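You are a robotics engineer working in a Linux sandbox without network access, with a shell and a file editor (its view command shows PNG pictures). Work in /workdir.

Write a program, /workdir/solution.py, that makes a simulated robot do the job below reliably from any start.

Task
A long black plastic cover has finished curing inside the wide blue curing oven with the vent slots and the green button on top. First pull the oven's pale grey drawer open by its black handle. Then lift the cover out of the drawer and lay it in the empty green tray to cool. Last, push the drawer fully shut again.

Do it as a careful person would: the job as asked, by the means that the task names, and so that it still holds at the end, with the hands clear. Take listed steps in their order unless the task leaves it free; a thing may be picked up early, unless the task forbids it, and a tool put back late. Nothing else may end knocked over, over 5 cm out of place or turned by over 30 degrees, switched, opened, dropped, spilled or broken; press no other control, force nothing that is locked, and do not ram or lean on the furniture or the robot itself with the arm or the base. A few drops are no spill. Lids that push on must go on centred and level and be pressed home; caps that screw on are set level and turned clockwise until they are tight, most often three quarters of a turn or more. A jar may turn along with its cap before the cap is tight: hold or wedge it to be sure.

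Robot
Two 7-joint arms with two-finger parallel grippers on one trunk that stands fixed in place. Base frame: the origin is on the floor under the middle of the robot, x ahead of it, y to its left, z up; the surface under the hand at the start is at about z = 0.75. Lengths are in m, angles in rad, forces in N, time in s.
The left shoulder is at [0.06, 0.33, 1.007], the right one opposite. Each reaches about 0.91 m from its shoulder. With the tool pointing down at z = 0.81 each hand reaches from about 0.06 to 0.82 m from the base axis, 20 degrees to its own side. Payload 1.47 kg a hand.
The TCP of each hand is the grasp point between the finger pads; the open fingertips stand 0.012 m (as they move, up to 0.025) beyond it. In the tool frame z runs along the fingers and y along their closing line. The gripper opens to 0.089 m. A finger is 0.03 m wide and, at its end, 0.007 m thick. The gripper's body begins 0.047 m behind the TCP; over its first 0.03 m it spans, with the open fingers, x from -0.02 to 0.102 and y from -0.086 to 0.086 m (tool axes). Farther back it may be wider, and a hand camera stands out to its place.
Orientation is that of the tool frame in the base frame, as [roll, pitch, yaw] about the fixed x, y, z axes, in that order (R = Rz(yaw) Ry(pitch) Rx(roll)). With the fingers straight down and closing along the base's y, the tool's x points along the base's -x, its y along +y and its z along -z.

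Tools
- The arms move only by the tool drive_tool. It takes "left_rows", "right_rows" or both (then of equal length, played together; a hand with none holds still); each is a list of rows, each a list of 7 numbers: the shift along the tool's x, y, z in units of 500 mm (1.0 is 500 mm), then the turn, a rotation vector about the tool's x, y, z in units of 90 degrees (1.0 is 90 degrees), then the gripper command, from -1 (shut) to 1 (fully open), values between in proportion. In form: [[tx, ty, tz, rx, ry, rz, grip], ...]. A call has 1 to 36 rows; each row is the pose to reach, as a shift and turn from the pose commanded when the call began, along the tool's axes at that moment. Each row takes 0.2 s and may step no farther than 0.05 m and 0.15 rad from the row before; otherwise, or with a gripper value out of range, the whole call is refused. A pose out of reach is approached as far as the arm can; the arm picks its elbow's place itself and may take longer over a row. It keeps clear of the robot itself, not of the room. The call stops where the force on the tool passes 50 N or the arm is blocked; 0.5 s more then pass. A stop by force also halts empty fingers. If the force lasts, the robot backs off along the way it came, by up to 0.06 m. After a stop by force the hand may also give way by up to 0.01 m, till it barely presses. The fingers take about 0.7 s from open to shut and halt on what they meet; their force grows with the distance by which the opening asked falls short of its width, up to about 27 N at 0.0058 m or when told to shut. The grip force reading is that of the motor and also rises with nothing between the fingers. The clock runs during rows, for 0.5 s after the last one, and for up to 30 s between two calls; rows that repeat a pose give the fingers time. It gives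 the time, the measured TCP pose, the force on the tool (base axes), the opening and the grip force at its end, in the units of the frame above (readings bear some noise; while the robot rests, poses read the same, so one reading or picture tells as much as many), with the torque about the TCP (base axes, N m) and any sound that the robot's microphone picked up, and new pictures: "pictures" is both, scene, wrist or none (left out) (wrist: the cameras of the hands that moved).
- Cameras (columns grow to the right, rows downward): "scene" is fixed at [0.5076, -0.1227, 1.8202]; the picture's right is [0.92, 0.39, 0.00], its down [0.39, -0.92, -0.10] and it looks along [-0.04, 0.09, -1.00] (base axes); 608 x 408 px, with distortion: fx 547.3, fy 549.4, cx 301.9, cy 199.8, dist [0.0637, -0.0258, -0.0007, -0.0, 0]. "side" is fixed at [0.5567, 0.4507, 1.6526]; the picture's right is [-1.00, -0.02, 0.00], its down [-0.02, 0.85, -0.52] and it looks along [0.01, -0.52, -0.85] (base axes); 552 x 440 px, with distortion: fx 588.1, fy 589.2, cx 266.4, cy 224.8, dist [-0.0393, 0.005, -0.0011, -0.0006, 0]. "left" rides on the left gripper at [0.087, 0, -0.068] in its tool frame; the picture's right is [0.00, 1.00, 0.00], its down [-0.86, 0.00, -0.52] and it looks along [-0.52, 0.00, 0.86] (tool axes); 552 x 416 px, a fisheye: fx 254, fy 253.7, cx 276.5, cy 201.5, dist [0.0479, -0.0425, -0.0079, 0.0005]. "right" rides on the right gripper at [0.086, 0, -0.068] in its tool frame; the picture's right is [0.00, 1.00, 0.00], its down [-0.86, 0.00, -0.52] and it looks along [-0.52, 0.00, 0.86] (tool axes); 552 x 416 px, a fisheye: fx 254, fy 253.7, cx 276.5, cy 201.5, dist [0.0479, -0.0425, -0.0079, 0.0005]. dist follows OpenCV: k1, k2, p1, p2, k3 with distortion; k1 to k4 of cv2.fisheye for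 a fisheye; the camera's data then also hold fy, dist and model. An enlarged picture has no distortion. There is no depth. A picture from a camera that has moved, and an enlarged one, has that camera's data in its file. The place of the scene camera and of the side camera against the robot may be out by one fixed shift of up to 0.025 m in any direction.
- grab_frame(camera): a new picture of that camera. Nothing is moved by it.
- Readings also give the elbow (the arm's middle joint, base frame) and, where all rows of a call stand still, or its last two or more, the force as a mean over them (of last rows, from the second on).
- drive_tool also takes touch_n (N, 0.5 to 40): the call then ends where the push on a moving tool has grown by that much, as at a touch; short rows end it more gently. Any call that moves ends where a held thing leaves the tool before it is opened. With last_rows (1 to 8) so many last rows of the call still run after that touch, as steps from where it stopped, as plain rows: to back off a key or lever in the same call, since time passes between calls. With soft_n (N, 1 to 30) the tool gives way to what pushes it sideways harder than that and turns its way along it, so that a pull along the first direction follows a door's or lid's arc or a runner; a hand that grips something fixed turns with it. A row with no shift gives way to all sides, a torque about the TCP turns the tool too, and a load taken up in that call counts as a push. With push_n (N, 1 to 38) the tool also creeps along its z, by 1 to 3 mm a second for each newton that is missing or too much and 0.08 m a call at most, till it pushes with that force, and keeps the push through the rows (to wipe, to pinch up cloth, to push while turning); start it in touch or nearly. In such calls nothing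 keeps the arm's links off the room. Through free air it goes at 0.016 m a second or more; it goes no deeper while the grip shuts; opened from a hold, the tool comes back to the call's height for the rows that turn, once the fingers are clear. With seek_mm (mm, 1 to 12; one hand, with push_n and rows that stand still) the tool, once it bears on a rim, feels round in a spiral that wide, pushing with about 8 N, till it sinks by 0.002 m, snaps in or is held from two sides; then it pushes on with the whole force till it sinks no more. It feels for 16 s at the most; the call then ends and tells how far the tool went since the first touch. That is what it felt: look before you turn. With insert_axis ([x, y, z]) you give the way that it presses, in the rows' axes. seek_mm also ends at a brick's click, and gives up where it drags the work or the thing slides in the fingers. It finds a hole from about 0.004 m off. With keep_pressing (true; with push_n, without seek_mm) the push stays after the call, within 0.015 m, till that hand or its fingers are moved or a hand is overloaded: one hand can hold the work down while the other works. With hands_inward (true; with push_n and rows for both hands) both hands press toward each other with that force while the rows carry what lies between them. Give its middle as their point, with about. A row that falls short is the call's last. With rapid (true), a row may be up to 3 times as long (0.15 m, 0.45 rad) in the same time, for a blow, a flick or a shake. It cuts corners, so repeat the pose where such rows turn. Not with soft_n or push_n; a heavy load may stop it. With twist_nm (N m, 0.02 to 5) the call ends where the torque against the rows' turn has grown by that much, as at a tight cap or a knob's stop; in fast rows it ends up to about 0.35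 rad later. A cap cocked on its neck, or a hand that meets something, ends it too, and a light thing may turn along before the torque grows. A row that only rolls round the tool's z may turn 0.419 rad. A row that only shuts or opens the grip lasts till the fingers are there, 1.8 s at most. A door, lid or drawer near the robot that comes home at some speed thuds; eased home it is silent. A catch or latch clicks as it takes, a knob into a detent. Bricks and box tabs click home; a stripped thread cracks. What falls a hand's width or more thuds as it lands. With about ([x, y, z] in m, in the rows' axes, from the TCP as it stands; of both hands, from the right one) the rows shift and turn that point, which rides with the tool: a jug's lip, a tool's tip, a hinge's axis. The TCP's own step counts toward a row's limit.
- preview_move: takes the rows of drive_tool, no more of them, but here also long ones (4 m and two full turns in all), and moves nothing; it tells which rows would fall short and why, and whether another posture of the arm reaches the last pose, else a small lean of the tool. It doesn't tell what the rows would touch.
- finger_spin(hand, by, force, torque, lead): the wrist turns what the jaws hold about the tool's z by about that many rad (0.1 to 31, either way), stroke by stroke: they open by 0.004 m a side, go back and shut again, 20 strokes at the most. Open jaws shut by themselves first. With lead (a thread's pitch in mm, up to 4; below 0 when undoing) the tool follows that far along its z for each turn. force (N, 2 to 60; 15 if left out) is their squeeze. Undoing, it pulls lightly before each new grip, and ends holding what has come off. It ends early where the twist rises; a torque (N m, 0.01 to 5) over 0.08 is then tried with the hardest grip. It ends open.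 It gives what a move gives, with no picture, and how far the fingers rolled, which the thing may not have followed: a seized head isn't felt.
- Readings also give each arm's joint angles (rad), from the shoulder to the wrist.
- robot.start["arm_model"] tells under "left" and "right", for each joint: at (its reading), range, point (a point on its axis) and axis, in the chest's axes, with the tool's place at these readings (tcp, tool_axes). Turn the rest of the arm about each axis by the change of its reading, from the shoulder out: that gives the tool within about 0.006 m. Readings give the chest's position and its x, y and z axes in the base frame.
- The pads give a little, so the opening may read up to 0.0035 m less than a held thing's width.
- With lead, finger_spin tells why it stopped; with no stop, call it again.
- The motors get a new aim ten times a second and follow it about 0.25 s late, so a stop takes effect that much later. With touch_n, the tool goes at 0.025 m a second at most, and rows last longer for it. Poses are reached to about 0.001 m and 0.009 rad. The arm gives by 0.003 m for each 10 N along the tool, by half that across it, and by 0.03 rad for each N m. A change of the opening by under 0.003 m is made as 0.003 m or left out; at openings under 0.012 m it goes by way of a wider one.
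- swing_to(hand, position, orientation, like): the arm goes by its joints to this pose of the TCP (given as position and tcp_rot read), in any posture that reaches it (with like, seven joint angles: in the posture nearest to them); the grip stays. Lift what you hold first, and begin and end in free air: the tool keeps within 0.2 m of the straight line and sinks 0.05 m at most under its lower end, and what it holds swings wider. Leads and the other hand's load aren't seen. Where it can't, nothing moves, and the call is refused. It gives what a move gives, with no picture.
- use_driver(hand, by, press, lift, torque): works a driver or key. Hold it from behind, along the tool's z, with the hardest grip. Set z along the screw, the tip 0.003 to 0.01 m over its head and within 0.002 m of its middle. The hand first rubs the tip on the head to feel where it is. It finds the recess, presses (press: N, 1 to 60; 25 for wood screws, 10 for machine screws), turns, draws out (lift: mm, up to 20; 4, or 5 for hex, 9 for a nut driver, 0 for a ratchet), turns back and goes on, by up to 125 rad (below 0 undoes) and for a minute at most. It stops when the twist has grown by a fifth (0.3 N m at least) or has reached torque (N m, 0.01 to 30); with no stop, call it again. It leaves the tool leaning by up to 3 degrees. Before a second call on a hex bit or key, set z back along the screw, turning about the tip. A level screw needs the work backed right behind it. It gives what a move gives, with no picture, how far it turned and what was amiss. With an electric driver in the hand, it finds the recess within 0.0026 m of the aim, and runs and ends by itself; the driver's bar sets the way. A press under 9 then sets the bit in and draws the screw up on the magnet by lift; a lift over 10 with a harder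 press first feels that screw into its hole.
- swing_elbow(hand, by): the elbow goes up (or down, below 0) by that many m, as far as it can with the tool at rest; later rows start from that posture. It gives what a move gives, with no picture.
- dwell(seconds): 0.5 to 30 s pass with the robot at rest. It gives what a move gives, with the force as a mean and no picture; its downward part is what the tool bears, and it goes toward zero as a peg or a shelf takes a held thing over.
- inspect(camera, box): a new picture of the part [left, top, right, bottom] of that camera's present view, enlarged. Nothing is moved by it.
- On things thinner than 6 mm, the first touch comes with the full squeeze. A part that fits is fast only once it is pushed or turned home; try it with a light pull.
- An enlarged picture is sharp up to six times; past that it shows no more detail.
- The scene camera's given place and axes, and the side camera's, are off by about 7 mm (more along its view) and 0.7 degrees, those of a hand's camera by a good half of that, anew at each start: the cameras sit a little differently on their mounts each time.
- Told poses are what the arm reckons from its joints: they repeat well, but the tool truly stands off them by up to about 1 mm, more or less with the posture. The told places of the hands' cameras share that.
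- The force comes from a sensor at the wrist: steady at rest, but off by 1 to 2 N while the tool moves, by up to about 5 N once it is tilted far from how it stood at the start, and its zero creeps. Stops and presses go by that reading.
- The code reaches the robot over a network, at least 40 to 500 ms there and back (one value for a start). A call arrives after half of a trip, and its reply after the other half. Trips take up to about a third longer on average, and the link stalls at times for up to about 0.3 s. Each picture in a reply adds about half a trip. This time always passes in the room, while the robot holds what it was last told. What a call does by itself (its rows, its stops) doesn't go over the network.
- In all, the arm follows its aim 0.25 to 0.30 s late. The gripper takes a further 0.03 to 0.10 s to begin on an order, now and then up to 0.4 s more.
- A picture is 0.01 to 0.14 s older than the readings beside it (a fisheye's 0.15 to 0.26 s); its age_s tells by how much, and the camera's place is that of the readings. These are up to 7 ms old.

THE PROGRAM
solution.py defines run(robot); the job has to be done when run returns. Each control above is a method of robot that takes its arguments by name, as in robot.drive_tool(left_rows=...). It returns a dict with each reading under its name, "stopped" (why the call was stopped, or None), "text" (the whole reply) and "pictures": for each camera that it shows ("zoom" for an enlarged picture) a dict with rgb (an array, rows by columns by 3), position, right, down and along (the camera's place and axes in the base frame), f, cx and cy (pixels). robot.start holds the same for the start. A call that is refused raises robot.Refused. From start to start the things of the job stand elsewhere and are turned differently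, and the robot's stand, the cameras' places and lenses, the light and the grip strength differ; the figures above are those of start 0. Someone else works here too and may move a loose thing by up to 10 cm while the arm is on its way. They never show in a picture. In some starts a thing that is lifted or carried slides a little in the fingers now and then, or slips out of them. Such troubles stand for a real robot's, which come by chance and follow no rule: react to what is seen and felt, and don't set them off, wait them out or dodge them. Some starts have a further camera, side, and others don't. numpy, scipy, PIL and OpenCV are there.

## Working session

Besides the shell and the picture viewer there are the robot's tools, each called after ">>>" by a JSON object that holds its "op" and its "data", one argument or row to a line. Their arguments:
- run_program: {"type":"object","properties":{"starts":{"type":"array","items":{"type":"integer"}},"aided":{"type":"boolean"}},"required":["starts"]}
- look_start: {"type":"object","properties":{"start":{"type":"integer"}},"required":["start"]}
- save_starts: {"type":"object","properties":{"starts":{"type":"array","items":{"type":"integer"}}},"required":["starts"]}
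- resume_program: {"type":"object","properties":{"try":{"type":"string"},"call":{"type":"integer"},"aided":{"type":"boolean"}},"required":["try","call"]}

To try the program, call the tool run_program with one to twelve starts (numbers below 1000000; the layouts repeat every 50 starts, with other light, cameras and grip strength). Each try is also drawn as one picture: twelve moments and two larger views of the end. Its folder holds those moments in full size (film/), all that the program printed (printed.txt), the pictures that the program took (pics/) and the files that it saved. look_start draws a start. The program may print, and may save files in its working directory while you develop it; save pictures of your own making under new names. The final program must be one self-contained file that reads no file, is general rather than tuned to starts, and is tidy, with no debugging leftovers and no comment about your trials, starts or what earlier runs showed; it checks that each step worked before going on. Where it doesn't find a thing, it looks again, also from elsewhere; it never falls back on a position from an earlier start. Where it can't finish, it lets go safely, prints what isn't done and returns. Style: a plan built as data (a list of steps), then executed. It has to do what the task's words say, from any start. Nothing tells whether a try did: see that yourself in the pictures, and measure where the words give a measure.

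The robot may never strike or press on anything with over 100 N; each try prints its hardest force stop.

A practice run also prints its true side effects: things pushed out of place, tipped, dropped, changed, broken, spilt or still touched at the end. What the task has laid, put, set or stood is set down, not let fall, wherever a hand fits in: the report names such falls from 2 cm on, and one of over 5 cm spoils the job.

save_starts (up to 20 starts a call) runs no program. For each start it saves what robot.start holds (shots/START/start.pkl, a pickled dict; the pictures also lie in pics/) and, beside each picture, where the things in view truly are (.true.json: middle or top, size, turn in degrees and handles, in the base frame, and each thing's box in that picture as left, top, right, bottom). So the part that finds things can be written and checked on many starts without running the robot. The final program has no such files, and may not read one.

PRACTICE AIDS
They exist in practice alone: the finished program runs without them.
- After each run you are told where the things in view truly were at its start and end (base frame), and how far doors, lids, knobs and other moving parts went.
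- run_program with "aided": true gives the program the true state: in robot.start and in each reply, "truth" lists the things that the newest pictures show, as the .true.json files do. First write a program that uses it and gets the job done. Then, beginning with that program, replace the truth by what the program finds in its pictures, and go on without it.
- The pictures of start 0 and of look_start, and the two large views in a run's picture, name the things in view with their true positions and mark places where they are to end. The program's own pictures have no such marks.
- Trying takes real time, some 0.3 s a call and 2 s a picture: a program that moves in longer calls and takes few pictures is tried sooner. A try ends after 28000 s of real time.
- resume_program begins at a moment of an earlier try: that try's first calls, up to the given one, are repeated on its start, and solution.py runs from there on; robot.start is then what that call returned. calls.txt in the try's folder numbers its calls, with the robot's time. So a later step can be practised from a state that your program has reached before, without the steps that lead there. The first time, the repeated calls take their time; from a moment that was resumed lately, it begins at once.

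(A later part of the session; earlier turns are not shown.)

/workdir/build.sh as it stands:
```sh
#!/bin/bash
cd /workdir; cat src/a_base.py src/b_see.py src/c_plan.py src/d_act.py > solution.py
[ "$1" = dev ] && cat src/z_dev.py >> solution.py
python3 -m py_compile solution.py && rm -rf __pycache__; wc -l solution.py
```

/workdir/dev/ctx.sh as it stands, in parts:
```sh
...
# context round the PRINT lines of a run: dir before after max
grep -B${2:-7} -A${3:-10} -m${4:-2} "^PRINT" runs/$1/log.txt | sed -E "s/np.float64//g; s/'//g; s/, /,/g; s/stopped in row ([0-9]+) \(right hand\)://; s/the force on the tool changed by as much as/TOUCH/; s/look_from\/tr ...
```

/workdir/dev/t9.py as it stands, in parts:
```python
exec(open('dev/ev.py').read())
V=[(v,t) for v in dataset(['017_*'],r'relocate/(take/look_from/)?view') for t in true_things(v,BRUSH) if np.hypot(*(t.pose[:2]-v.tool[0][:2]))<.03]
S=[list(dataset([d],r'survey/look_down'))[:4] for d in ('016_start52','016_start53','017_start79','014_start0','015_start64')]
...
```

>>> {"op": "run_program", "data": {
  "starts": [30,31,32,33,34,35,36,37,38,39]
}}

```text
start 30: the program ran to its end; ended at 128 s after 61 calls; force stops 0; side effects: none; picture: runs/029_start30/film.png
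truly, at the start (base frame, m): curing box drawer middle [0.888, -0.12, 0.784], slid to 0.0 (shut 0.0, open 0.17); black yoke cover middle [0.93, -0.177, 0.78], turned -96.0 degrees; green pass tray top [0.37, 0.084, 0.754], turned 0.0 degrees; board brush middle [0.56, 0.064, 0.767], turned -90.0 degrees; white-dot hub bearing middle [0.69, 0.215, 0.775], slid to 0.0 (shut 0.0, open 0.007); white-dot spindle hub middle [0.69, 0.215, 0.761], turned -90.0 degrees; yellow-dot hub bearing middle [0.695, 0.275, 0.775], slid to 0.0 (shut 0.0, open 0.007); lamp head middle [0.59, -0.241, 0.778], turned -100.0 degrees; green pass tray middle [0.37, 0.084, 0.765], turned 0.0 degrees; yellow-dot spindle hub middle [0.695, 0.275, 0.761], turned -90.0 degrees; alcohol pad middle [0.626, 0.034, 0.757], turned -90.0 degrees; red-dot hub bearing middle [0.69, 0.335, 0.775], slid to 0.0 (shut 0.0, open 0.007); driver board middle [0.402, -0.206, 0.762], turned -88.0 degrees; lamp head middle [0.58, -0.166, 0.778], turned -82.0 degrees; white spacer middle [0.728, 0.162, 0.768], turned -90.0 degrees; white spacer middle [0.737, 0.241, 0.768], turned -90.0 degrees
truly, at the end (base frame, m): curing box drawer middle [0.888, -0.12, 0.784], slid to -0.0 (shut 0.0, open 0.17); black yoke cover middle [0.37, 0.084, 0.765], turned -90.0 degrees; green pass tray top [0.37, 0.084, 0.754], turned 0.0 degrees; driver board middle [0.402, -0.206, 0.762], turned -88.0 degrees; lamp head middle [0.59, -0.241, 0.778], turned -100.0 degrees; lamp head middle [0.58, -0.166, 0.778], turned -82.0 degrees; lamp head middle [0.575, 0.445, 0.778], turned -84.0 degrees; sponge middle [0.555, -0.061, 0.765]; lamp head middle [0.57, 0.515, 0.778], turned -84.0 degrees; lamp head middle [0.665, 0.435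, 0.778], turned -87.0 degrees; green pass tray middle [0.37, 0.084, 0.765], turned 0.0 degrees; red-dot hub bearing middle [0.69, 0.335, 0.775], slid to 0.0 (shut 0.0, open 0.007)
truly, parts that move: curing box drawer slides from 0 (shut) to 170 (open) mm: 0 at the start, 0 to 170 on the way, -0 at the end; white-dot hub bearing slides from 0 (shut) to 7 (open) mm: 0 at the start, 0 to 0 on the way, 0 at the end; yellow-dot hub bearing slides from 0 (shut) to 7 (open) mm: 0 at the start, 0 to 0 on the way, 0 at the end; red-dot hub bearing slides from 0 (shut) to 7 (open) mm: 0 at the start, 0 to 0 on the way, 0 at the end; motor pinion turns from 0 (shut) to 360 (open) degrees: -0 at the start, -0 to -0 on the way, -0 at the end; curing box start button slides from 0 (shut) to 4 (open) mm: -0 at the start, -0 to -0 on the way, -0 at the end; press ram slides from 0 (shut) to 50 (open) mm: 0 at the start, 0 to 0 on the way, 0 at the end; press lever turns from 0 (shut) to 110 (open) degrees: -0 at the start, -0 to -0 on the way, -0 at the end

start 31: the program ran to its end; ended at 135 s after 61 calls; force stops 0; side effects: none; picture: runs/029_start31/film.png
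truly, at the start (base frame, m): curing box drawer middle [0.838, -0.07, 0.784], slid to 0.0 (shut 0.0, open 0.17); black yoke cover middle [0.915, -0.054, 0.78], turned -105.0 degrees; green pass tray top [0.278, 0.1, 0.754], turned 0.0 degrees; lamp head middle [0.498, -0.225, 0.778], turned -100.0 degrees; board brush middle [0.468, 0.08, 0.767], turned -90.0 degrees; lamp head middle [0.488, -0.15, 0.778], turned -82.0 degrees; alcohol pad middle [0.534, 0.05, 0.757], turned -90.0 degrees; sponge middle [0.463, -0.045, 0.765]; green pass tray middle [0.278, 0.1, 0.765], turned 0.0 degrees; white-dot hub bearing middle [0.64, 0.265, 0.775], slid to 0.0 (shut 0.0, open 0.007); white-dot spindle hub middle [0.64, 0.265, 0.761], turned -90.0 degrees; driver board middle [0.31, -0.19, 0.762], turned -88.0 degrees; white spacer middle [0.678, 0.212, 0.768], turned -90.0 degrees; curing box start button middle [0.84, -0.19, 0.88], slid to -0.0 (shut 0.0, open 0.004); yellow-dot hub bearing middle [0.645, 0.325, 0.775], slid to 0.0 (shut 0.0, open 0.007); white spacer middle [0.699, 0.249, 0.768], turned -90.0 degrees
truly, at the end (base frame, m): curing box drawer middle [0.838, -0.07, 0.784], slid to -0.0 (shut 0.0, open 0.17); black yoke cover middle [0.275, 0.099, 0.765], turned -91.0 degrees; green pass tray top [0.278, 0.1, 0.754], turned 0.0 degrees; lamp head middle [0.498, -0.225, 0.778], turned -100.0 degrees; lamp head middle [0.488, -0.15, 0.778], turned -82.0 degrees; driver board middle [0.31, -0.19, 0.762], turned -88.0 degrees; sponge middle [0.463, -0.045, 0.765]; lamp head middle [0.525, 0.495, 0.778], turned -84.0 degrees; lamp head middle [0.52, 0.565, 0.778], turned -84.0 degrees; curing box start button middle [0.84, -0.19, 0.88], slid to -0.0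 (shut 0.0, open 0.004); green pass tray middle [0.278, 0.1, 0.765], turned 0.0 degrees; motor lead middle [0.335, -0.638, 0.764]
truly, parts that move: curing box drawer slides from 0 (shut) to 170 (open) mm: 0 at the start, 0 to 170 on the way, -0 at the end; white-dot hub bearing slides from 0 (shut) to 7 (open) mm: 0 at the start, 0 to 0 on the way, 0 at the end; curing box start button slides from 0 (shut) to 4 (open) mm: -0 at the start, -0 to -0 on the way, -0 at the end; yellow-dot hub bearing slides from 0 (shut) to 7 (open) mm: 0 at the start, 0 to 0 on the way, 0 at the end; motor pinion turns from 0 (shut) to 360 (open) degrees: -0 at the start, -0 to -0 on the way, -0 at the end; red-dot hub bearing slides from 0 (shut) to 7 (open) mm: 0 at the start, 0 to 0 on the way, 0 at the end; press ram slides from 0 (shut) to 50 (open) mm: 0 at the start, 0 to 0 on the way, 0 at the end; press lever turns from 0 (shut) to 110 (open) degrees: -0 at the start, -0 to -0 on the way, -0 at the end

start 32: the program ran to its end; ended at 333 s after 200 calls; force stops 0; side effects: none; picture: runs/029_start32/film.png
truly, at the start (base frame, m): curing box drawer middle [0.838, -0.12, 0.784], slid to 0.0 (shut 0.0, open 0.17); black yoke cover middle [0.889, -0.149, 0.78], turned 65.0 degrees; green pass tray top [0.356, 0.05, 0.754], turned 0.0 degrees; lamp head middle [0.576, -0.275, 0.778], turned -100.0 degrees; lamp head middle [0.566, -0.2, 0.778], turned -82.0 degrees; driver board middle [0.388, -0.24, 0.762], turned -88.0 degrees; sponge middle [0.541, -0.095, 0.765]; green pass tray middle [0.356, 0.05, 0.765], turned 0.0 degrees; board brush middle [0.546, 0.03, 0.767], turned -90.0 degrees; white-dot hub bearing middle [0.64, 0.215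, 0.775], slid to 0.0 (shut 0.0, open 0.007); white-dot spindle hub middle [0.64, 0.215, 0.761], turned -90.0 degrees; yellow-dot hub bearing middle [0.645, 0.275, 0.775], slid to 0.0 (shut 0.0, open 0.007); alcohol pad middle [0.612, 0.0, 0.757], turned -90.0 degrees; curing box start button middle [0.84, -0.24, 0.88], slid to -0.0 (shut 0.0, open 0.004); white spacer middle [0.678, 0.162, 0.768], turned -90.0 degrees; yellow-dot spindle hub middle [0.645, 0.275, 0.761], turned -90.0 degrees
truly, at the end (base frame, m): curing box drawer middle [0.838, -0.12, 0.784], slid to -0.0 (shut 0.0, open 0.17); black yoke cover middle [0.354, 0.049, 0.765], turned 89.0 degrees; green pass tray top [0.356, 0.05, 0.754], turned 0.0 degrees; lamp head middle [0.575, -0.275, 0.778], turned -100.0 degrees; driver board middle [0.388, -0.24, 0.762], turned -88.0 degrees; lamp head middle [0.566, -0.201, 0.778], turned -82.0 degrees; sponge middle [0.541, -0.095, 0.765]; lamp head middle [0.525, 0.445, 0.778], turned -84.0 degrees; lamp head middle [0.52, 0.515, 0.778], turned -84.0 degrees; lamp head middle [0.615, 0.435, 0.778], turned -87.0 degrees; red-dot hub bearing middle [0.64, 0.335, 0.775], slid to 0.0 (shut 0.0, open 0.007); curing box start button middle [0.84, -0.24, 0.88], slid to -0.0 (shut 0.0, open 0.004); yellow-dot hub bearing middle [0.645, 0.275, 0.775], slid to 0.0 (shut 0.0, open 0.007); lamp head middle [0.61, 0.51, 0.778], turned -101.0 degrees; board brush middle [0.546, 0.03, 0.767], turned -90.0 degrees; red-dot spindle hub middle [0.64, 0.335, 0.761], turned -90.0 degrees
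truly, parts that move: curing box drawer slides from 0 (shut) to 170 (open) mm: 0 at the start, 0 to 168.8 on the way, -0 at the end; white-dot hub bearing slides from 0 (shut) to 7 (open) mm: 0 at the start, 0 to 0 on the way, 0 at the end; yellow-dot hub bearing slides from 0 (shut) to 7 (open) mm: 0 at the start, 0 to 0 on the way, 0 at the end; curing box start button slides from 0 (shut) to 4 (open) mm: -0 at the start, -0 to -0 on the way, -0 at the end; motor pinion turns from 0 (shut) to 360 (open) degrees: -0 at the start, -0 to -0 on the way, -0 at the end; motor pinion turns from 0 (shut) to 360 (open) degrees: -0 at the start, -0 to -0 on the way, -0 at the end; motor pinion turns from 0 (shut) to 360 (open) degrees: -0 at the start, -0 to -0 on the way, -0 at the end; red-dot hub bearing slides from 0 (shut) to 7 (open) mm: 0 at the start, 0 to 0 on the way, 0 at the end
lay the cover in the green tray: stopped in row 4 (right hand): the held thing left the tool; the commanded pose is now the measured one

start 33: the program ran to its end; ended at 155 s after 63 calls; force stops 0; side effects: none; picture: runs/029_start33/film.png
truly, at the start (base frame, m): curing box drawer middle [0.888, -0.02, 0.784], slid to 0.0 (shut 0.0, open 0.17); black yoke cover middle [0.925, -0.02, 0.78], turned -90.0 degrees; green pass tray top [0.37, 0.172, 0.754], turned 0.0 degrees; lamp head middle [0.59, -0.153, 0.778], turned -100.0 degrees; driver board middle [0.402, -0.118, 0.762], turned -88.0 degrees; lamp head middle [0.58, -0.078, 0.778], turned -82.0 degrees; green pass tray middle [0.37, 0.172, 0.765], turned 0.0 degrees; board brush middle [0.56, 0.152, 0.767], turned -90.0 degrees; sponge middle [0.555, 0.027, 0.765]; alcohol pad middle [0.626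, 0.122, 0.757], turned -90.0 degrees; white-dot hub bearing middle [0.69, 0.315, 0.775], slid to 0.0 (shut 0.0, open 0.007); white-dot spindle hub middle [0.69, 0.315, 0.761], turned -90.0 degrees; white spacer middle [0.728, 0.262, 0.768], turned -90.0 degrees; yellow-dot hub bearing middle [0.695, 0.375, 0.775], slid to 0.0 (shut 0.0, open 0.007); yellow-dot spindle hub middle [0.695, 0.375, 0.761], turned -90.0 degrees; white spacer middle [0.749, 0.299, 0.768], turned -90.0 degrees
truly, at the end (base frame, m): curing box drawer middle [0.888, -0.02, 0.784], slid to -0.0 (shut 0.0, open 0.17); black yoke cover middle [0.369, 0.171, 0.765], turned -90.0 degrees; green pass tray top [0.37, 0.172, 0.754], turned 0.0 degrees; lamp head middle [0.59, -0.153, 0.778], turned -100.0 degrees; driver board middle [0.402, -0.118, 0.762], turned -88.0 degrees; lamp head middle [0.58, -0.078, 0.778], turned -82.0 degrees; lamp head middle [0.575, 0.545, 0.778], turned -84.0 degrees; lamp head middle [0.57, 0.615, 0.778], turned -84.0 degrees; motor lead middle [0.385, -0.588, 0.764]; white connector middle [0.295, -0.586, 0.753], turned 178.0 degrees; lamp head middle [0.665, 0.535, 0.778], turned -87.0 degrees; sponge middle [0.555, 0.027, 0.765]; motor pinion middle [0.568, 0.725, 0.782], turned to -0.0 degrees (shut 0.0, open 360.0); green pass tray middle [0.37, 0.172, 0.765], turned 0.0 degrees; lamp head middle [0.66, 0.61, 0.778], turned -101.0 degrees; red-dot hub bearing middle [0.69, 0.435, 0.775], slid to 0.0 (shut 0.0, open 0.007)
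truly, parts that move: curing box drawer slides from 0 (shut) to 170 (open) mm: 0 at the start, 0 to 170 on the way, -0 at the end; white-dot hub bearing slides from 0 (shut) to 7 (open) mm: 0 at the start, 0 to 0 on the way, 0 at the end; yellow-dot hub bearing slides from 0 (shut) to 7 (open) mm: 0 at the start, 0 to 0 on the way, 0 at the end; curing box start button slides from 0 (shut) to 4 (open) mm: -0 at the start, -0 to -0 on the way, -0 at the end; red-dot hub bearing slides from 0 (shut) to 7 (open) mm: 0 at the start, 0 to 0 on the way, 0 at the end; press ram slides from 0 (shut) to 50 (open) mm: 0 at the start, 0 to 0 on the way, 0 at the end; press lever turns from 0 (shut) to 110 (open) degrees: -0 at the start, -0 to -0 on the way, -0 at the end; motor pinion turns from 0 (shut) to 360 (open) degrees: -0 at the start, -0 to -0 on the way, -0 at the end

start 34: the program ran to its end; ended at 154 s after 63 calls; force stops 0; side effects: none; picture: runs/029_start34/film.png
truly, at the start (base frame, m): curing box drawer middle [0.938, -0.12, 0.784], slid to 0.0 (shut 0.0, open 0.17); black yoke cover middle [0.96, -0.104, 0.78], turned 89.0 degrees; green pass tray top [0.42, 0.091, 0.754], turned 0.0 degrees; green pass tray middle [0.42, 0.091, 0.765], turned 0.0 degrees; lamp head middle [0.64, -0.234, 0.778], turned -100.0 degrees; board brush middle [0.61, 0.069, 0.767], turned -90.0 degrees; lamp head middle [0.63, -0.159, 0.778], turned -82.0 degrees; driver board middle [0.452, -0.199, 0.762], turned -88.0 degrees; sponge middle [0.605, -0.054, 0.765]; alcohol pad middle [0.676, 0.041, 0.757], turned -90.0 degrees; white-dot hub bearing middle [0.74, 0.215, 0.775], slid to 0.0 (shut 0.0, open 0.007); white-dot spindle hub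 middle [0.74, 0.215, 0.761], turned -90.0 degrees; white spacer middle [0.778, 0.162, 0.768], turned -90.0 degrees; yellow-dot hub bearing middle [0.745, 0.275, 0.775], slid to 0.0 (shut 0.0, open 0.007); curing box start button middle [0.94, -0.24, 0.88], slid to -0.0 (shut 0.0, open 0.004); yellow-dot spindle hub middle [0.745, 0.275, 0.761], turned -90.0 degrees
truly, at the end (base frame, m): curing box drawer middle [0.938, -0.12, 0.784], slid to -0.0 (shut 0.0, open 0.17); black yoke cover middle [0.417, 0.091, 0.765], turned 91.0 degrees; green pass tray top [0.42, 0.091, 0.754], turned 0.0 degrees; driver board middle [0.452, -0.199, 0.762], turned -88.0 degrees; lamp head middle [0.64, -0.234, 0.778], turned -100.0 degrees; lamp head middle [0.63, -0.159, 0.778], turned -82.0 degrees; lamp head middle [0.625, 0.445, 0.778], turned -84.0 degrees; lamp head middle [0.62, 0.515, 0.778], turned -84.0 degrees; sponge middle [0.605, -0.054, 0.765]; lamp head middle [0.715, 0.435, 0.778], turned -87.0 degrees; motor pinion middle [0.618, 0.625, 0.782], turned to -0.0 degrees (shut 0.0, open 360.0); lamp head middle [0.71, 0.51, 0.778], turned -101.0 degrees; green pass tray middle [0.42, 0.091, 0.765], turned 0.0 degrees; stepper motor middle [0.628, 0.623, 0.765], turned -104.0 degrees; red-dot hub bearing middle [0.74, 0.335, 0.775], slid to 0.0 (shut 0.0, open 0.007)
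truly, parts that move: curing box drawer slides from 0 (shut) to 170 (open) mm: 0 at the start, 0 to 170 on the way, -0 at the end; white-dot hub bearing slides from 0 (shut) to 7 (open) mm: 0 at the start, 0 to 0 on the way, 0 at the end; yellow-dot hub bearing slides from 0 (shut) to 7 (open) mm: 0 at the start, 0 to 0 on the way, 0 at the end; curing box start button slides from 0 (shut) to 4 (open) mm: -0 at the start, -0 to -0 on the way, -0 at the end; motor pinion turns from 0 (shut) to 360 (open) degrees: -0 at the start, -0 to -0 on the way, -0 at the end; press ram slides from 0 (shut) to 50 (open) mm: 0 at the start, 0 to 0 on the way, 0 at the end; press lever turns from 0 (shut) to 110 (open) degrees: -0 at the start, -0 to -0 on the way, -0 at the end; red-dot hub bearing slides from 0 (shut) to 7 (open) mm: 0 at the start, 0 to 0 on the way, 0 at the end

start 35: the program ran to its end; ended at 355 s after 215 calls; force stops 0; side effects: esd brush tipped; esd brush was pushed out of place; picture: runs/029_start35/film.png
truly, at the start (base frame, m): curing box drawer middle [0.938, -0.02, 0.784], slid to 0.0 (shut 0.0, open 0.17); green pass tray top [0.502, 0.15, 0.754], turned 0.0 degrees; driver board middle [0.534, -0.14, 0.762], turned -88.0 degrees; green pass tray middle [0.502, 0.15, 0.765], turned 0.0 degrees; lamp head middle [0.712, -0.1, 0.778], turned -82.0 degrees; lamp head middle [0.722, -0.175, 0.778], turned -100.0 degrees; sponge middle [0.687, 0.005, 0.765]; board brush middle [0.692, 0.13, 0.767], turned -90.0 degrees; white-dot hub bearing middle [0.74, 0.315, 0.775], slid to 0.0 (shut 0.0, open 0.007); white-dot spindle hub middle [0.74, 0.315, 0.761], turned -90.0 degrees
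truly, at the end (base frame, m): curing box drawer middle [0.938, -0.02, 0.784], slid to -0.0 (shut 0.0, open 0.17); black yoke cover middle [0.49, 0.156, 0.765], turned -90.0 degrees; green pass tray top [0.502, 0.15, 0.754], turned 0.0 degrees; driver board middle [0.534, -0.14, 0.762], turned -88.0 degrees; lamp head middle [0.625, 0.545, 0.778], turned -84.0 degrees; lamp head middle [0.62, 0.615, 0.778], turned -84.0 degrees; lamp head middle [0.715, 0.535, 0.778], turned -87.0 degrees; lamp head middle [0.717, -0.175, 0.778], turned -100.0 degrees; red-dot hub bearing middle [0.74, 0.435, 0.775], slid to 0.0 (shut 0.0, open 0.007); motor lead middle [0.435, -0.588, 0.764]; lamp head middle [0.71, 0.61, 0.778], turned -101.0 degrees; yellow-dot hub bearing middle [0.745, 0.375, 0.775], slid to 0.0 (shut 0.0, open 0.007); red-dot spindle hub middle [0.74, 0.435, 0.761], turned -90.0 degrees; lamp head middle [0.706, -0.102, 0.778], turned -77.0 degrees; white connector middle [0.345, -0.586, 0.753], turned 178.0 degrees; yellow-dot spindle hub middle [0.745, 0.375, 0.761], turned -90.0 degrees
truly, parts that move: curing box drawer slides from 0 (shut) to 170 (open) mm: 0 at the start, 0 to 141.1 on the way, -0 at the end; white-dot hub bearing slides from 0 (shut) to 7 (open) mm: 0 at the start, 0 to 0 on the way, 0 at the end; curing box start button slides from 0 (shut) to 4 (open) mm: -0 at the start, -0 to -0 on the way, -0 at the end; press ram slides from 0 (shut) to 50 (open) mm: 0 at the start, 0 to 0 on the way, 0 at the end; yellow-dot hub bearing slides from 0 (shut) to 7 (open) mm: 0 at the start, 0 to 0 on the way, 0 at the end; red-dot hub bearing slides from 0 (shut) to 7 (open) mm: 0 at the start, 0 to 0 on the way, 0 at the end
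set the pad aside: no clear grip on the pad is in reach
Not done: set the pad aside
put the lamp head back: stopped in row 1 (right hand): the held thing left the tool; the commanded pose is now the measured one
put the lamp head back: stopped in row 4 (right hand): the held thing left the tool; the commanded pose is now the measured one
put the brush back: the brush is not where it was put

start 36: the program ran to its end; ended at 349 s after 191 calls; force stops 0; side effects: none; picture: runs/029_start36/film.png
truly, at the start (base frame, m): curing box drawer middle [0.888, -0.07, 0.784], slid to 0.0 (shut 0.0, open 0.17); green pass tray top [0.405, 0.1, 0.754], turned 0.0 degrees; driver board middle [0.437, -0.19, 0.762], turned -88.0 degrees; green pass tray middle [0.405, 0.1, 0.765], turned 0.0 degrees; lamp head middle [0.615, -0.15, 0.778], turned -82.0 degrees; lamp head middle [0.625, -0.225, 0.778], turned -100.0 degrees; board brush middle [0.595, 0.08, 0.767], turned -90.0 degrees; sponge middle [0.59, -0.045, 0.765]; white-dot hub bearing middle [0.69, 0.265, 0.775], slid to 0.0 (shut 0.0, open 0.007); alcohol pad middle [0.661, 0.05, 0.757], turned -90.0 degrees; white-dot spindle hub middle [0.69, 0.265, 0.761], turned -90.0 degrees; yellow-dot hub bearing middle [0.695, 0.325, 0.775], slid to 0.0 (shut 0.0, open 0.007); white spacer middle [0.728, 0.212, 0.768], turned -90.0 degrees; yellow-dot spindle hub middle [0.695, 0.325, 0.761], turned -90.0 degrees; red-dot hub bearing middle [0.69, 0.385, 0.775], slid to 0.0 (shut 0.0, open 0.007); white spacer middle [0.749, 0.249, 0.768], turned -90.0 degrees
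truly, at the end (base frame, m): curing box drawer middle [0.888, -0.07, 0.784], slid to -0.0 (shut 0.0, open 0.17); black yoke cover middle [0.406, 0.098, 0.765], turned 90.0 degrees; green pass tray top [0.405, 0.1, 0.754], turned 0.0 degrees; driver board middle [0.437, -0.19, 0.762], turned -88.0 degrees; lamp head middle [0.626, -0.225, 0.778], turned -100.0 degrees; lamp head middle [0.616, -0.15, 0.778], turned -82.0 degrees; lamp head middle [0.575, 0.495, 0.778], turned -84.0 degrees; lamp head middle [0.57, 0.565, 0.778], turned -84.0 degrees; sponge middle [0.59, -0.045, 0.765]; lamp head middle [0.665, 0.485, 0.778], turned -87.0 degrees; red-dot hub bearing middle [0.69, 0.385, 0.775], slid to 0.0 (shut 0.0, open 0.007); yellow-dot hub bearing middle [0.695, 0.325, 0.775], slid to 0.0 (shut 0.0, open 0.007); lamp head middle [0.66, 0.56, 0.778], turned -101.0 degrees; red-dot spindle hub middle [0.69, 0.385, 0.761], turned -90.0 degrees; motor lead middle [0.385, -0.638, 0.764]; yellow-dot spindle hub middle [0.695, 0.325, 0.761], turned -90.0 degrees
truly, parts that move: curing box drawer slides from 0 (shut) to 170 (open) mm: 0 at the start, 0 to 165.9 on the way, -0 at the end; white-dot hub bearing slides from 0 (shut) to 7 (open) mm: 0 at the start, 0 to 0 on the way, 0 at the end; yellow-dot hub bearing slides from 0 (shut) to 7 (open) mm: 0 at the start, 0 to 0 on the way, 0 at the end; red-dot hub bearing slides from 0 (shut) to 7 (open) mm: 0 at the start, 0 to 0 on the way, 0 at the end; motor pinion turns from 0 (shut) to 360 (open) degrees: -0 at the start, -0 to -0 on the way, -0 at the end; curing box start button slides from 0 (shut) to 4 (open) mm: -0 at the start, -0 to -0 on the way, -0 at the end; press ram slides from 0 (shut) to 50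 (open) mm: 0 at the start, 0 to 0 on the way, 0 at the end; press lever turns from 0 (shut) to 110 (open) degrees: -0 at the start, -0 to -0 on the way, -0 at the end

start 37: the program ran to its end; ended at 162 s after 67 calls; force stops 0; side effects: none; picture: runs/029_start37/film.png
truly, at the start (base frame, m): curing box drawer middle [0.938, -0.12, 0.784], slid to 0.0 (shut 0.0, open 0.17); black yoke cover middle [1.0, -0.148, 0.78], turned -71.0 degrees; green pass tray top [0.442, 0.05, 0.754], turned 0.0 degrees; green pass tray middle [0.442, 0.05, 0.765], turned 0.0 degrees; board brush middle [0.632, 0.03, 0.767], turned -90.0 degrees; driver board middle [0.474, -0.24, 0.762], turned -88.0 degrees; sponge middle [0.627, -0.095, 0.765]; alcohol pad middle [0.698, 0.0, 0.757], turned -90.0 degrees; lamp head middle [0.652, -0.2, 0.778], turned -82.0 degrees; lamp head middle [0.662, -0.275, 0.778], turned -100.0 degrees; white-dot hub bearing middle [0.74, 0.215, 0.775], slid to 0.0 (shut 0.0, open 0.007); white-dot spindle hub middle [0.74, 0.215, 0.761], turned -90.0 degrees; white spacer middle [0.778, 0.162, 0.768], turned -90.0 degrees; yellow-dot hub bearing middle [0.745, 0.275, 0.775], slid to 0.0 (shut 0.0, open 0.007); yellow-dot spindle hub middle [0.745, 0.275, 0.761], turned -90.0 degrees; white spacer middle [0.799, 0.199, 0.768], turned -90.0 degrees
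truly, at the end (base frame, m): curing box drawer middle [0.938, -0.12, 0.784], slid to -0.0 (shut 0.0, open 0.17); black yoke cover middle [0.44, 0.048, 0.765], turned -90.0 degrees; green pass tray top [0.442, 0.05, 0.754], turned 0.0 degrees; driver board middle [0.474, -0.24, 0.762], turned -88.0 degrees; lamp head middle [0.662, -0.275, 0.778], turned -100.0 degrees; lamp head middle [0.652, -0.2, 0.778], turned -82.0 degrees; lamp head middle [0.625, 0.445, 0.778], turned -84.0 degrees; sponge middle [0.627, -0.095, 0.765]; lamp head middle [0.62, 0.515, 0.778], turned -84.0 degrees; lamp head middle [0.715, 0.435, 0.778], turned -87.0 degrees; red-dot hub bearing middle [0.74, 0.335, 0.775], slid to 0.0 (shut 0.0, open 0.007); lamp head middle [0.71, 0.51, 0.778], turned -101.0 degrees; yellow-dot hub bearing middle [0.745, 0.275, 0.775], slid to 0.0 (shut 0.0, open 0.007); red-dot spindle hub middle [0.74, 0.335, 0.761], turned -90.0 degrees; green pass tray middle [0.442, 0.05, 0.765], turned 0.0 degrees; yellow-dot spindle hub middle [0.745, 0.275, 0.761], turned -90.0 degrees
truly, parts that move: curing box drawer slides from 0 (shut) to 170 (open) mm: 0 at the start, 0 to 159.1 on the way, -0 at the end; white-dot hub bearing slides from 0 (shut) to 7 (open) mm: 0 at the start, 0 to 0 on the way, 0 at the end; yellow-dot hub bearing slides from 0 (shut) to 7 (open) mm: 0 at the start, 0 to 0 on the way, 0 at the end; motor pinion turns from 0 (shut) to 360 (open) degrees: -0 at the start, -0 to -0 on the way, -0 at the end; curing box start button slides from 0 (shut) to 4 (open) mm: -0 at the start, -0 to -0 on the way, -0 at the end; press ram slides from 0 (shut) to 50 (open) mm: 0 at the start, 0 to 0 on the way, 0 at the end; press lever turns from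 0 (shut) to 110 (open) degrees: -0 at the start, -0 to -0 on the way, -0 at the end; red-dot hub bearing slides from 0 (shut) to 7 (open) mm: 0 at the start, 0 to 0 on the way, 0 at the end

start 38: the program ran to its end; ended at 160 s after 63 calls; force stops 0; side effects: none; picture: runs/029_start38/film.png
truly, at the start (base frame, m): curing box drawer middle [0.888, -0.07, 0.784], slid to 0.0 (shut 0.0, open 0.17); black yoke cover middle [0.925, -0.07, 0.78], turned -90.0 degrees; green pass tray top [0.37, 0.069, 0.754], turned 0.0 degrees; lamp head middle [0.59, -0.256, 0.778], turned -100.0 degrees; lamp head middle [0.58, -0.181, 0.778], turned -82.0 degrees; driver board middle [0.402, -0.221, 0.762], turned -88.0 degrees; sponge middle [0.555, -0.076, 0.765]; green pass tray middle [0.37, 0.069, 0.765], turned 0.0 degrees; board brush middle [0.56, 0.049, 0.767], turned -90.0 degrees; white-dot hub bearing middle [0.69, 0.265, 0.775], slid to 0.0 (shut 0.0, open 0.007); alcohol pad middle [0.626, 0.019, 0.757], turned -90.0 degrees; white-dot spindle hub middle [0.69, 0.265, 0.761], turned -90.0 degrees; curing box start button middle [0.89, -0.19, 0.88], slid to -0.0 (shut 0.0, open 0.004); yellow-dot hub bearing middle [0.695, 0.325, 0.775], slid to 0.0 (shut 0.0, open 0.007); white spacer middle [0.728, 0.212, 0.768], turned -90.0 degrees; yellow-dot spindle hub middle [0.695, 0.325, 0.761], turned -90.0 degrees
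truly, at the end (base frame, m): curing box drawer middle [0.888, -0.07, 0.784], slid to -0.0 (shut 0.0, open 0.17); black yoke cover middle [0.367, 0.078, 0.765], turned -90.0 degrees; green pass tray top [0.37, 0.069, 0.754], turned 0.0 degrees; driver board middle [0.402, -0.221, 0.762], turned -88.0 degrees; lamp head middle [0.59, -0.256, 0.778], turned -100.0 degrees; lamp head middle [0.58, -0.181, 0.778], turned -82.0 degrees; sponge middle [0.555, -0.076, 0.765]; lamp head middle [0.575, 0.495, 0.778], turned -84.0 degrees; lamp head middle [0.57, 0.565, 0.778], turned -84.0 degrees; motor lead middle [0.385, -0.638, 0.764]; lamp head middle [0.665, 0.485, 0.778], turned -87.0 degrees; green pass tray middle [0.37, 0.069, 0.765], turned 0.0 degrees; red-dot hub bearing middle [0.69, 0.385, 0.775], slid to 0.0 (shut 0.0, open 0.007); board brush middle [0.56, 0.049, 0.767], turned -90.0 degrees
truly, parts that move: curing box drawer slides from 0 (shut) to 170 (open) mm: 0 at the start, 0 to 170 on the way, -0 at the end; white-dot hub bearing slides from 0 (shut) to 7 (open) mm: 0 at the start, 0 to 0 on the way, 0 at the end; curing box start button slides from 0 (shut) to 4 (open) mm: -0 at the start, -0 to -0 on the way, -0 at the end; yellow-dot hub bearing slides from 0 (shut) to 7 (open) mm: 0 at the start, 0 to 0 on the way, 0 at the end; motor pinion turns from 0 (shut) to 360 (open) degrees: -0 at the start, -0 to -0 on the way, -0 at the end; press ram slides from 0 (shut) to 50 (open) mm: 0 at the start, 0 to 0 on the way, 0 at the end; press lever turns from 0 (shut) to 110 (open) degrees: -0 at the start, -0 to -0 on the way, -0 at the end; red-dot hub bearing slides from 0 (shut) to 7 (open) mm: 0 at the start, 0 to 0 on the way, 0 at the end

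start 39: the program ran to its end; ended at 317 s after 190 calls; force stops 0; side effects: none; picture: runs/029_start39/film.png
truly, at the start (base frame, m): curing box drawer middle [0.888, -0.07, 0.784], slid to 0.0 (shut 0.0, open 0.17); black yoke cover middle [0.923, -0.108, 0.78], turned -104.0 degrees; green pass tray top [0.434, 0.1, 0.754], turned 0.0 degrees; green pass tray middle [0.434, 0.1, 0.765], turned 0.0 degrees; lamp head middle [0.654, -0.225, 0.778], turned -100.0 degrees; board brush middle [0.624, 0.08, 0.767], turned -90.0 degrees; lamp head middle [0.644, -0.15, 0.778], turned -82.0 degrees; driver board middle [0.466, -0.19, 0.762], turned -88.0 degrees; white-dot hub bearing middle [0.69, 0.265, 0.775], slid to 0.0 (shut 0.0, open 0.007); sponge middle [0.619, -0.045, 0.765]; white-dot spindle hub middle [0.69, 0.265, 0.761], turned -90.0 degrees; alcohol pad middle [0.69, 0.05, 0.757], turned -90.0 degrees; curing box start button middle [0.89, -0.19, 0.88], slid to -0.0 (shut 0.0, open 0.004); white spacer middle [0.728, 0.212, 0.768], turned -90.0 degrees; yellow-dot hub bearing middle [0.695, 0.325, 0.775], slid to 0.0 (shut 0.0, open 0.007); yellow-dot spindle hub middle [0.695, 0.325, 0.761], turned -90.0 degrees
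truly, at the end (base frame, m): curing box drawer middle [0.888, -0.07, 0.784], slid to -0.0 (shut 0.0, open 0.17); black yoke cover middle [0.429, 0.1, 0.765], turned -90.0 degrees; green pass tray top [0.434, 0.1, 0.754], turned 0.0 degrees; driver board middle [0.466, -0.19, 0.762], turned -88.0 degrees; lamp head middle [0.653, -0.225, 0.778], turned -100.0 degrees; lamp head middle [0.575, 0.495, 0.778], turned -84.0 degrees; lamp head middle [0.642, -0.151, 0.778], turned -83.0 degrees; lamp head middle [0.57, 0.565, 0.778], turned -84.0 degrees; lamp head middle [0.665, 0.485, 0.778], turned -87.0 degrees; red-dot hub bearing middle [0.69, 0.385, 0.775], slid to 0.0 (shut 0.0, open 0.007); sponge middle [0.619, -0.045, 0.765]; yellow-dot hub bearing middle [0.695, 0.325, 0.775], slid to 0.0 (shut 0.0, open 0.007); red-dot spindle hub middle [0.69, 0.385, 0.761], turned -90.0 degrees; lamp head middle [0.66, 0.56, 0.778], turned -101.0 degrees; yellow-dot spindle hub middle [0.695, 0.325, 0.761], turned -90.0 degrees; white-dot hub bearing middle [0.69, 0.265, 0.775], slid to 0.0 (shut 0.0, open 0.007)
truly, parts that move: curing box drawer slides from 0 (shut) to 170 (open) mm: 0 at the start, 0 to 168.4 on the way, -0 at the end; white-dot hub bearing slides from 0 (shut) to 7 (open) mm: 0 at the start, 0 to 0 on the way, 0 at the end; curing box start button slides from 0 (shut) to 4 (open) mm: -0 at the start, -0 to -0 on the way, -0 at the end; yellow-dot hub bearing slides from 0 (shut) to 7 (open) mm: 0 at the start, 0 to 0 on the way, 0 at the end; motor pinion turns from 0 (shut) to 360 (open) degrees: -0 at the start, -0 to -0 on the way, -0 at the end; press ram slides from 0 (shut) to 50 (open) mm: 0 at the start, 0 to 0 on the way, 0 at the end;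 red-dot hub bearing slides from 0 (shut) to 7 (open) mm: 0 at the start, 0 to 0 on the way, 0 at the end
```

View /workdir/runs/029_start35/film.png

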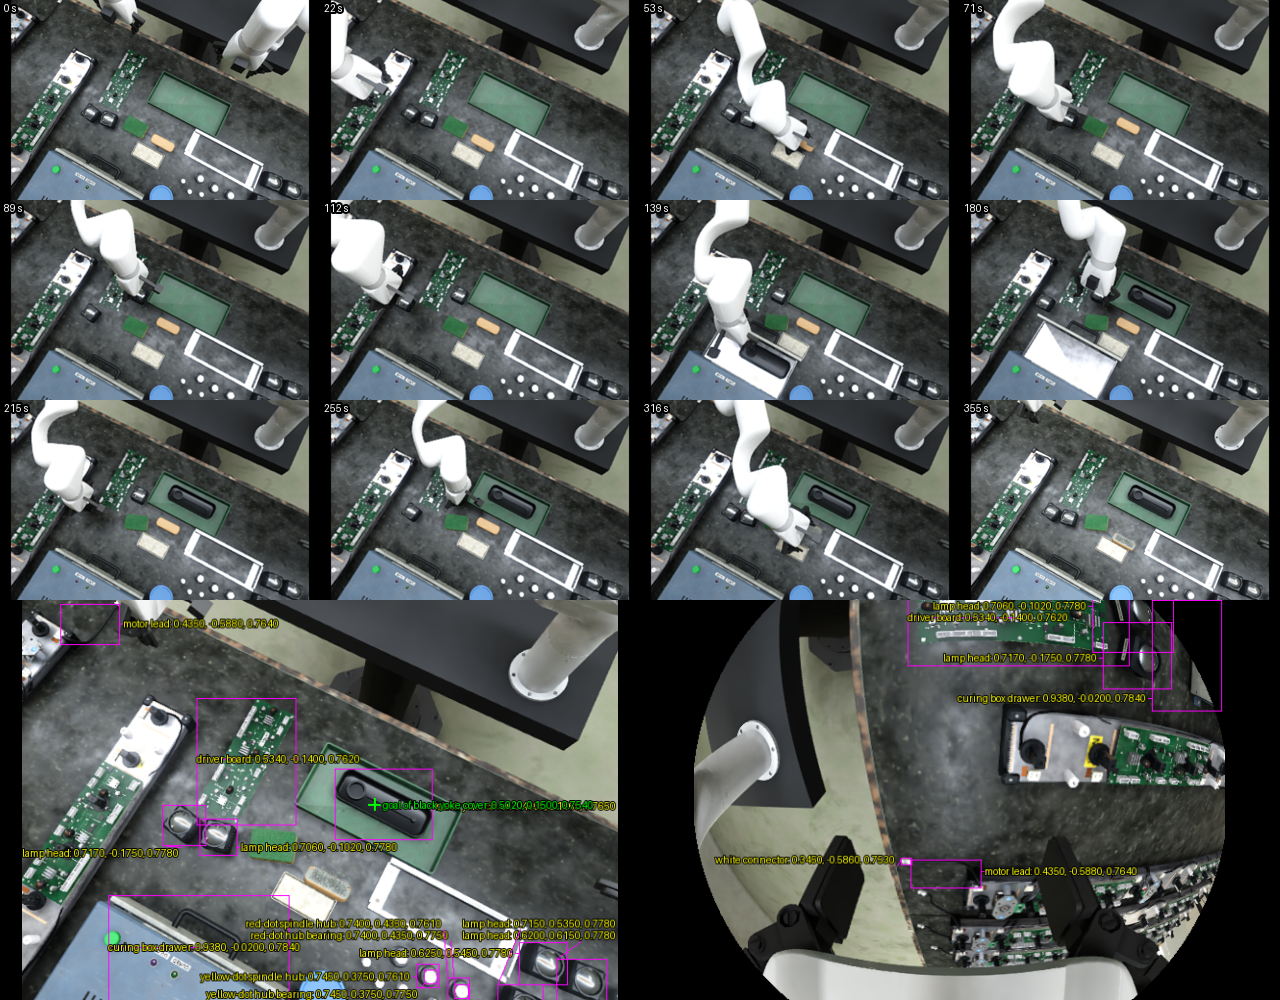

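```bash
cd /workdir; cp -r src src_v1; ./build.sh dev
```

```text
1208 solution.py
```

>>> {"op": "run_program", "data": {
  "starts": [35],
  "aided": true
}}

```text
start 35: the program ran to its end; ended at 324 s after 192 calls; force stops 0; side effects: esd brush tipped; esd brush was pushed out of place; picture: runs/030_start35/film.png
truly, at the start (base frame, m): curing box drawer middle [0.938, -0.02, 0.784], slid to 0.0 (shut 0.0, open 0.17); green pass tray top [0.502, 0.15, 0.754], turned 0.0 degrees; driver board middle [0.534, -0.14, 0.762], turned -88.0 degrees; green pass tray middle [0.502, 0.15, 0.765], turned 0.0 degrees; lamp head middle [0.712, -0.1, 0.778], turned -82.0 degrees; lamp head middle [0.722, -0.175, 0.778], turned -100.0 degrees; sponge middle [0.687, 0.005, 0.765]; board brush middle [0.692, 0.13, 0.767], turned -90.0 degrees; white-dot hub bearing middle [0.74, 0.315, 0.775], slid to 0.0 (shut 0.0, open 0.007); white-dot spindle hub middle [0.74, 0.315, 0.761], turned -90.0 degrees
truly, at the end (base frame, m): curing box drawer middle [0.938, -0.02, 0.784], slid to -0.0 (shut 0.0, open 0.17); black yoke cover middle [0.491, 0.15, 0.765], turned -90.0 degrees; green pass tray top [0.502, 0.15, 0.754], turned 0.0 degrees; driver board middle [0.534, -0.14, 0.762], turned -88.0 degrees; lamp head middle [0.625, 0.545, 0.778], turned -84.0 degrees; lamp head middle [0.62, 0.615, 0.778], turned -84.0 degrees; lamp head middle [0.715, 0.535, 0.778], turned -87.0 degrees; lamp head middle [0.718, -0.173, 0.778], turned -101.0 degrees; red-dot hub bearing middle [0.74, 0.435, 0.775], slid to 0.0 (shut 0.0, open 0.007); motor lead middle [0.435, -0.588, 0.764]; yellow-dot hub bearing middle [0.745, 0.375, 0.775], slid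 to 0.0 (shut 0.0, open 0.007); red-dot spindle hub middle [0.74, 0.435, 0.761], turned -90.0 degrees; lamp head middle [0.71, 0.61, 0.778], turned -101.0 degrees; white connector middle [0.345, -0.586, 0.753], turned 178.0 degrees; yellow-dot spindle hub middle [0.745, 0.375, 0.761], turned -90.0 degrees; lamp head middle [0.709, -0.1, 0.778], turned -80.0 degrees
truly, parts that move: curing box drawer slides from 0 (shut) to 170 (open) mm: 0 at the start, 0 to 140.3 on the way, -0 at the end; white-dot hub bearing slides from 0 (shut) to 7 (open) mm: 0 at the start, 0 to 0 on the way, 0 at the end; curing box start button slides from 0 (shut) to 4 (open) mm: -0 at the start, -0 to -0 on the way, -0 at the end; press ram slides from 0 (shut) to 50 (open) mm: 0 at the start, 0 to 0 on the way, 0 at the end; yellow-dot hub bearing slides from 0 (shut) to 7 (open) mm: 0 at the start, 0 to 0 on the way, 0 at the end; red-dot hub bearing slides from 0 (shut) to 7 (open) mm: 0 at the start, 0 to 0 on the way, 0 at the end
set the pad aside: no clear grip on the pad is in reach
Not done: set the pad aside
lay the cover in the green tray: the fingers did not get hold of the cover
put the brush back: the brush is not where it was put
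```

```bash
cd /workdir; F='s/np.float64//g; s/, /,/g; s/ q \[[^]]*\]//; s/relocate\///; s/stopped in row ([0-9]+) \(right hand\): the force on the tool changed by as much as/TOUCH/'; grep -m1 "^FIT.*oven.*tray" runs/030_start35/log.txt | sed -E "$F" | cut -c1-700; grep -E "^(GRIP|ROUTE|PRINT)|open_drawer/feel" runs/030_start35/log.txt | sed -E "$F; s/Grip//; s/0000000[0-9]*//g; s/9999999[0-9]*//g" | cut -c1-150; grep -B16 -A28 "^PRINT put the brush" runs/030_start35/log.txt | grep -v "^VIEW\|look_from" | sed -E "$F" | cut -c1-130
```

```text
FIT [('oven',[0.8502,-0.0272,0.003],[-2.8,-7.2,0.2]),('tray',[0.4944,0.1514,-0.0068],[-7.6,1.4,-0.4]),('circuit board',[0.5291,-0.1364,-1.5355],[-4.9,3.6,0.0]),('pad',[0.7536,0.1038,0.0021],[-4.4,3.8,0.1]),('sponge',[0.6836,0.008,-0.0077],[-3.4,3.0,-0.4]),('brush',[0.6878,0.1342,0.0096],[-4.2,4.2,0.5]),('lamp head',[0.7185,-0.1714,-0.1822],[-3.5,3.6,-0.4]),('lamp head',[0.7083,-0.0972,0.168],[-3.7,2.8,1.6])] [[4.9,-1.8,-1.8,-6.1,-7.0,-2.4]]
GRIP (spot=(0,0),width=0.036,opening=0.054,depth=0.002,lean=35,cant=0.0,bias=0.0,heading=0.0) (0.634,0.006) 0.3s
ROUTE brush [[0.69,0.131],[0.657,0.125],[0.624,0.119]] 0.012
GRIP None None 0.0s
GRIP None None 0.0s
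GRIP None None 0.0s
PRINT set the pad aside: no clear grip on the pad is in reach
PRINT Not done: set the pad aside
GRIP (spot=(0,0),width=0.056,opening=0.071,depth=0.024,lean=10,cant=0.0,bias=0.0014,heading=0.0) (0.61,0.0119) 0.2s
ROUTE lamp head [[0.711,-0.097],[0.641,-0.069],[0.57,-0.041]] 0.043
GRIP (spot=(0,0),width=0.056,opening=0.074,depth=0.024,lean=5,cant=0.0,bias=0.0,heading=0.0) (0.595,0.0145) 0.0s
ROUTE lamp head [[0.72,-0.172],[0.709,-0.199],[0.698,-0.225]] 0.012
  70 117.1 open_drawer/feel [0.8415,-0.027,0.8127] F [0.3,-0.1,0.3] w 0.0283   
  72 125.1 open_drawer/feel [0.7049,-0.0273,0.8142] F [1.4,1.5,3.7] w 0.012   
GRIP (spot=(0.099,-0.008),width=0.003,opening=0.016,depth=0.005,lean=(22.5),cant=0,bias=0.0,heading=-90) (0.634,0.0051) 1.1s
GRIP (spot=(0.099,-0.008),width=0.003,opening=0.016,depth=0.005,lean=(25.0),cant=0,bias=0.0,heading=-90) (0.631,0.0068) 0.8s
PRINT lay the cover in the green tray: the fingers did not get hold of the cover
GRIP (spot=(0.099,-0.008),width=0.003,opening=0.016,depth=0.005,lean=(22.5),cant=0,bias=0.0,heading=-90) (0.638,0.0087) 1.1s
GRIP (spot=(0,0),width=0.056,opening=0.074,depth=0.024,lean=0,cant=0.0,bias=0.0,heading=0.0) (0.57,0.0313) 0.0s
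ROUTE lamp head [[0.696,-0.221],[0.719,-0.221],[0.719,-0.171]] 0.012
GRIP (spot=(0,0),width=0.056,opening=0.074,depth=0.024,lean=0,cant=0.0,bias=0.0,heading=0.0) (0.509,0.0226) 0.0s
ROUTE lamp head [[0.568,-0.041],[0.638,-0.069],[0.708,-0.097]] 0.043
GRIP (spot=(0,0),width=0.036,opening=0.054,depth=0.002,lean=30,cant=0.0,bias=0.0,heading=0.0) (0.578,0.0076) 0.3s
ROUTE brush [[0.622,0.121],[0.655,0.128],[0.688,0.134]] 0.012
PRINT put the brush back: the brush is not where it was put
GRIP (spot=(0,0),width=0.036,opening=0.054,depth=0.002,lean=30,cant=0.0,bias=0.0,heading=0.0) (0.587,0.0076) 0.3s
ROUTE brush [[0.624,0.134],[0.656,0.134],[0.688,0.134]] 0.012
FIT [('brush',[0.6217,0.1217,0.0069],[-2.3,2.7,0.4])] []
  154 268.5 take/move [0.6213,0.1233,0.8904] F [-0.2,0.0,-0.2] w 0.054   
  155 269.9 take/move [0.6221,0.1229,0.8301] F [-0.2,-0.2,-0.1] w 0.054   
  156 272.5 take/feel [0.6214,0.1218,0.78] F [0.1,0.1,-0.1] w 0.054   
  157 274.1 take/move [0.6216,0.1219,0.7814] F [0.1,-0.1,0.6] w 0.0359   
ROUTE brush [[0.622,0.121],[0.655,0.128],[0.688,0.134]] 0.012
  158 275.1 carry/move [0.6213,0.1224,0.7916] F [-0.1,0.1,-0.8] w 0.0359   
  159 276.1 carry/move [0.6537,0.128,0.7925] F [-0.1,0.0,-0.9] w 0.0359   
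  160 277.1 carry/move [0.6882,0.1352,0.7934] F [-1.9,-1.2,1.7] w 0.0359   
  161 278.2 set_down/feel [0.6887,0.135,0.7933] F [0.3,0.0,0.4] w 0.0359  TOUCH  
  162 279.4 set_down/feel [0.6891,0.1352,0.7934] F [0.3,0.2,0.7] w 0.0359  TOUCH  
  163 280.9 set_down/move [0.6886,0.1355,0.7932] F [-0.9,-0.3,0.0] w 0.0441   
  164 283.0 set_down/move [0.679,0.128,0.8899] F [-0.1,-0.3,-0.3] w 0.0441   
  165 284.6 move [0.6788,0.128,0.8909] F [-0.1,-0.2,-0.1] w 0.0888   
SEARCH sight brush 1 NONE [(0.28,48)] 0.5s
PRINT put the brush back: the brush is not where it was put
  167 286.7 let_go [0.6788,0.128,0.891] F [-0.3,-0.2,-0.2] w 0.0888   
  168 287.7 let_go [0.6758,0.1249,0.919] F [-0.2,-0.2,-0.4] w 0.0888   
SEARCH find_again/sight brush 3  [(0.57,5)] 2.0s
FIT [('brush',[0.6224,0.1352,0.0058],[-3.6,3.2,0.3])] []
GRIP Grip(spot=(0,0),width=0.036,opening=0.054,depth=0.0020000000000000018,lean=30,cant=0.0,bias=0.0,heading=0.0) (0.587,0.0076) 0
SEARCH take/sight brush 1  [(0.63,4)] 0.2s
FIT [('brush',[0.6229,0.1343,-0.0052],[-3.1,2.3,-0.3])] []
  178 300.3 take/move [0.6237,0.1348,0.89] F [-0.2,-0.1,-0.1] w 0.054   
  179 301.8 take/move [0.6246,0.1354,0.831] F [-0.2,0.0,0.0] w 0.054   
  180 304.6 take/feel [0.624,0.1351,0.7801] F [0.0,0.1,-0.1] w 0.054   
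  181 306.2 take/move [0.6241,0.1353,0.7807] F [-0.1,0.1,-0.2] w 0.0359   
ROUTE brush [[0.624,0.134],[0.656,0.134],[0.688,0.134]] 0.012
  182 307.2 carry/move [0.6246,0.1347,0.7925] F [-0.3,0.0,-0.8] w 0.0359   
  183 308.4 carry/move [0.6556,0.1354,0.7922] F [-0.2,0.0,-0.5] w 0.0359   
  184 309.4 carry/move [0.6875,0.1352,0.7923] F [-1.5,0.0,-0.2] w 0.0359   
  185 310.5 set_down/feel [0.6878,0.1345,0.7915] F [-0.1,-0.1,-1.0] w 0.0359  TOUCH  
  186 311.8 set_down/feel [0.6889,0.1364,0.7909] F [0.8,1.0,1.2] w 0.0359  TOUCH  
  187 313.2 set_down/move [0.6877,0.1355,0.7904] F [-1.2,0.7,0.8] w 0.0441   
  188 315.3 set_down/move [0.6782,0.1284,0.89] F [-0.1,-0.1,-0.4] w 0.0441   
```

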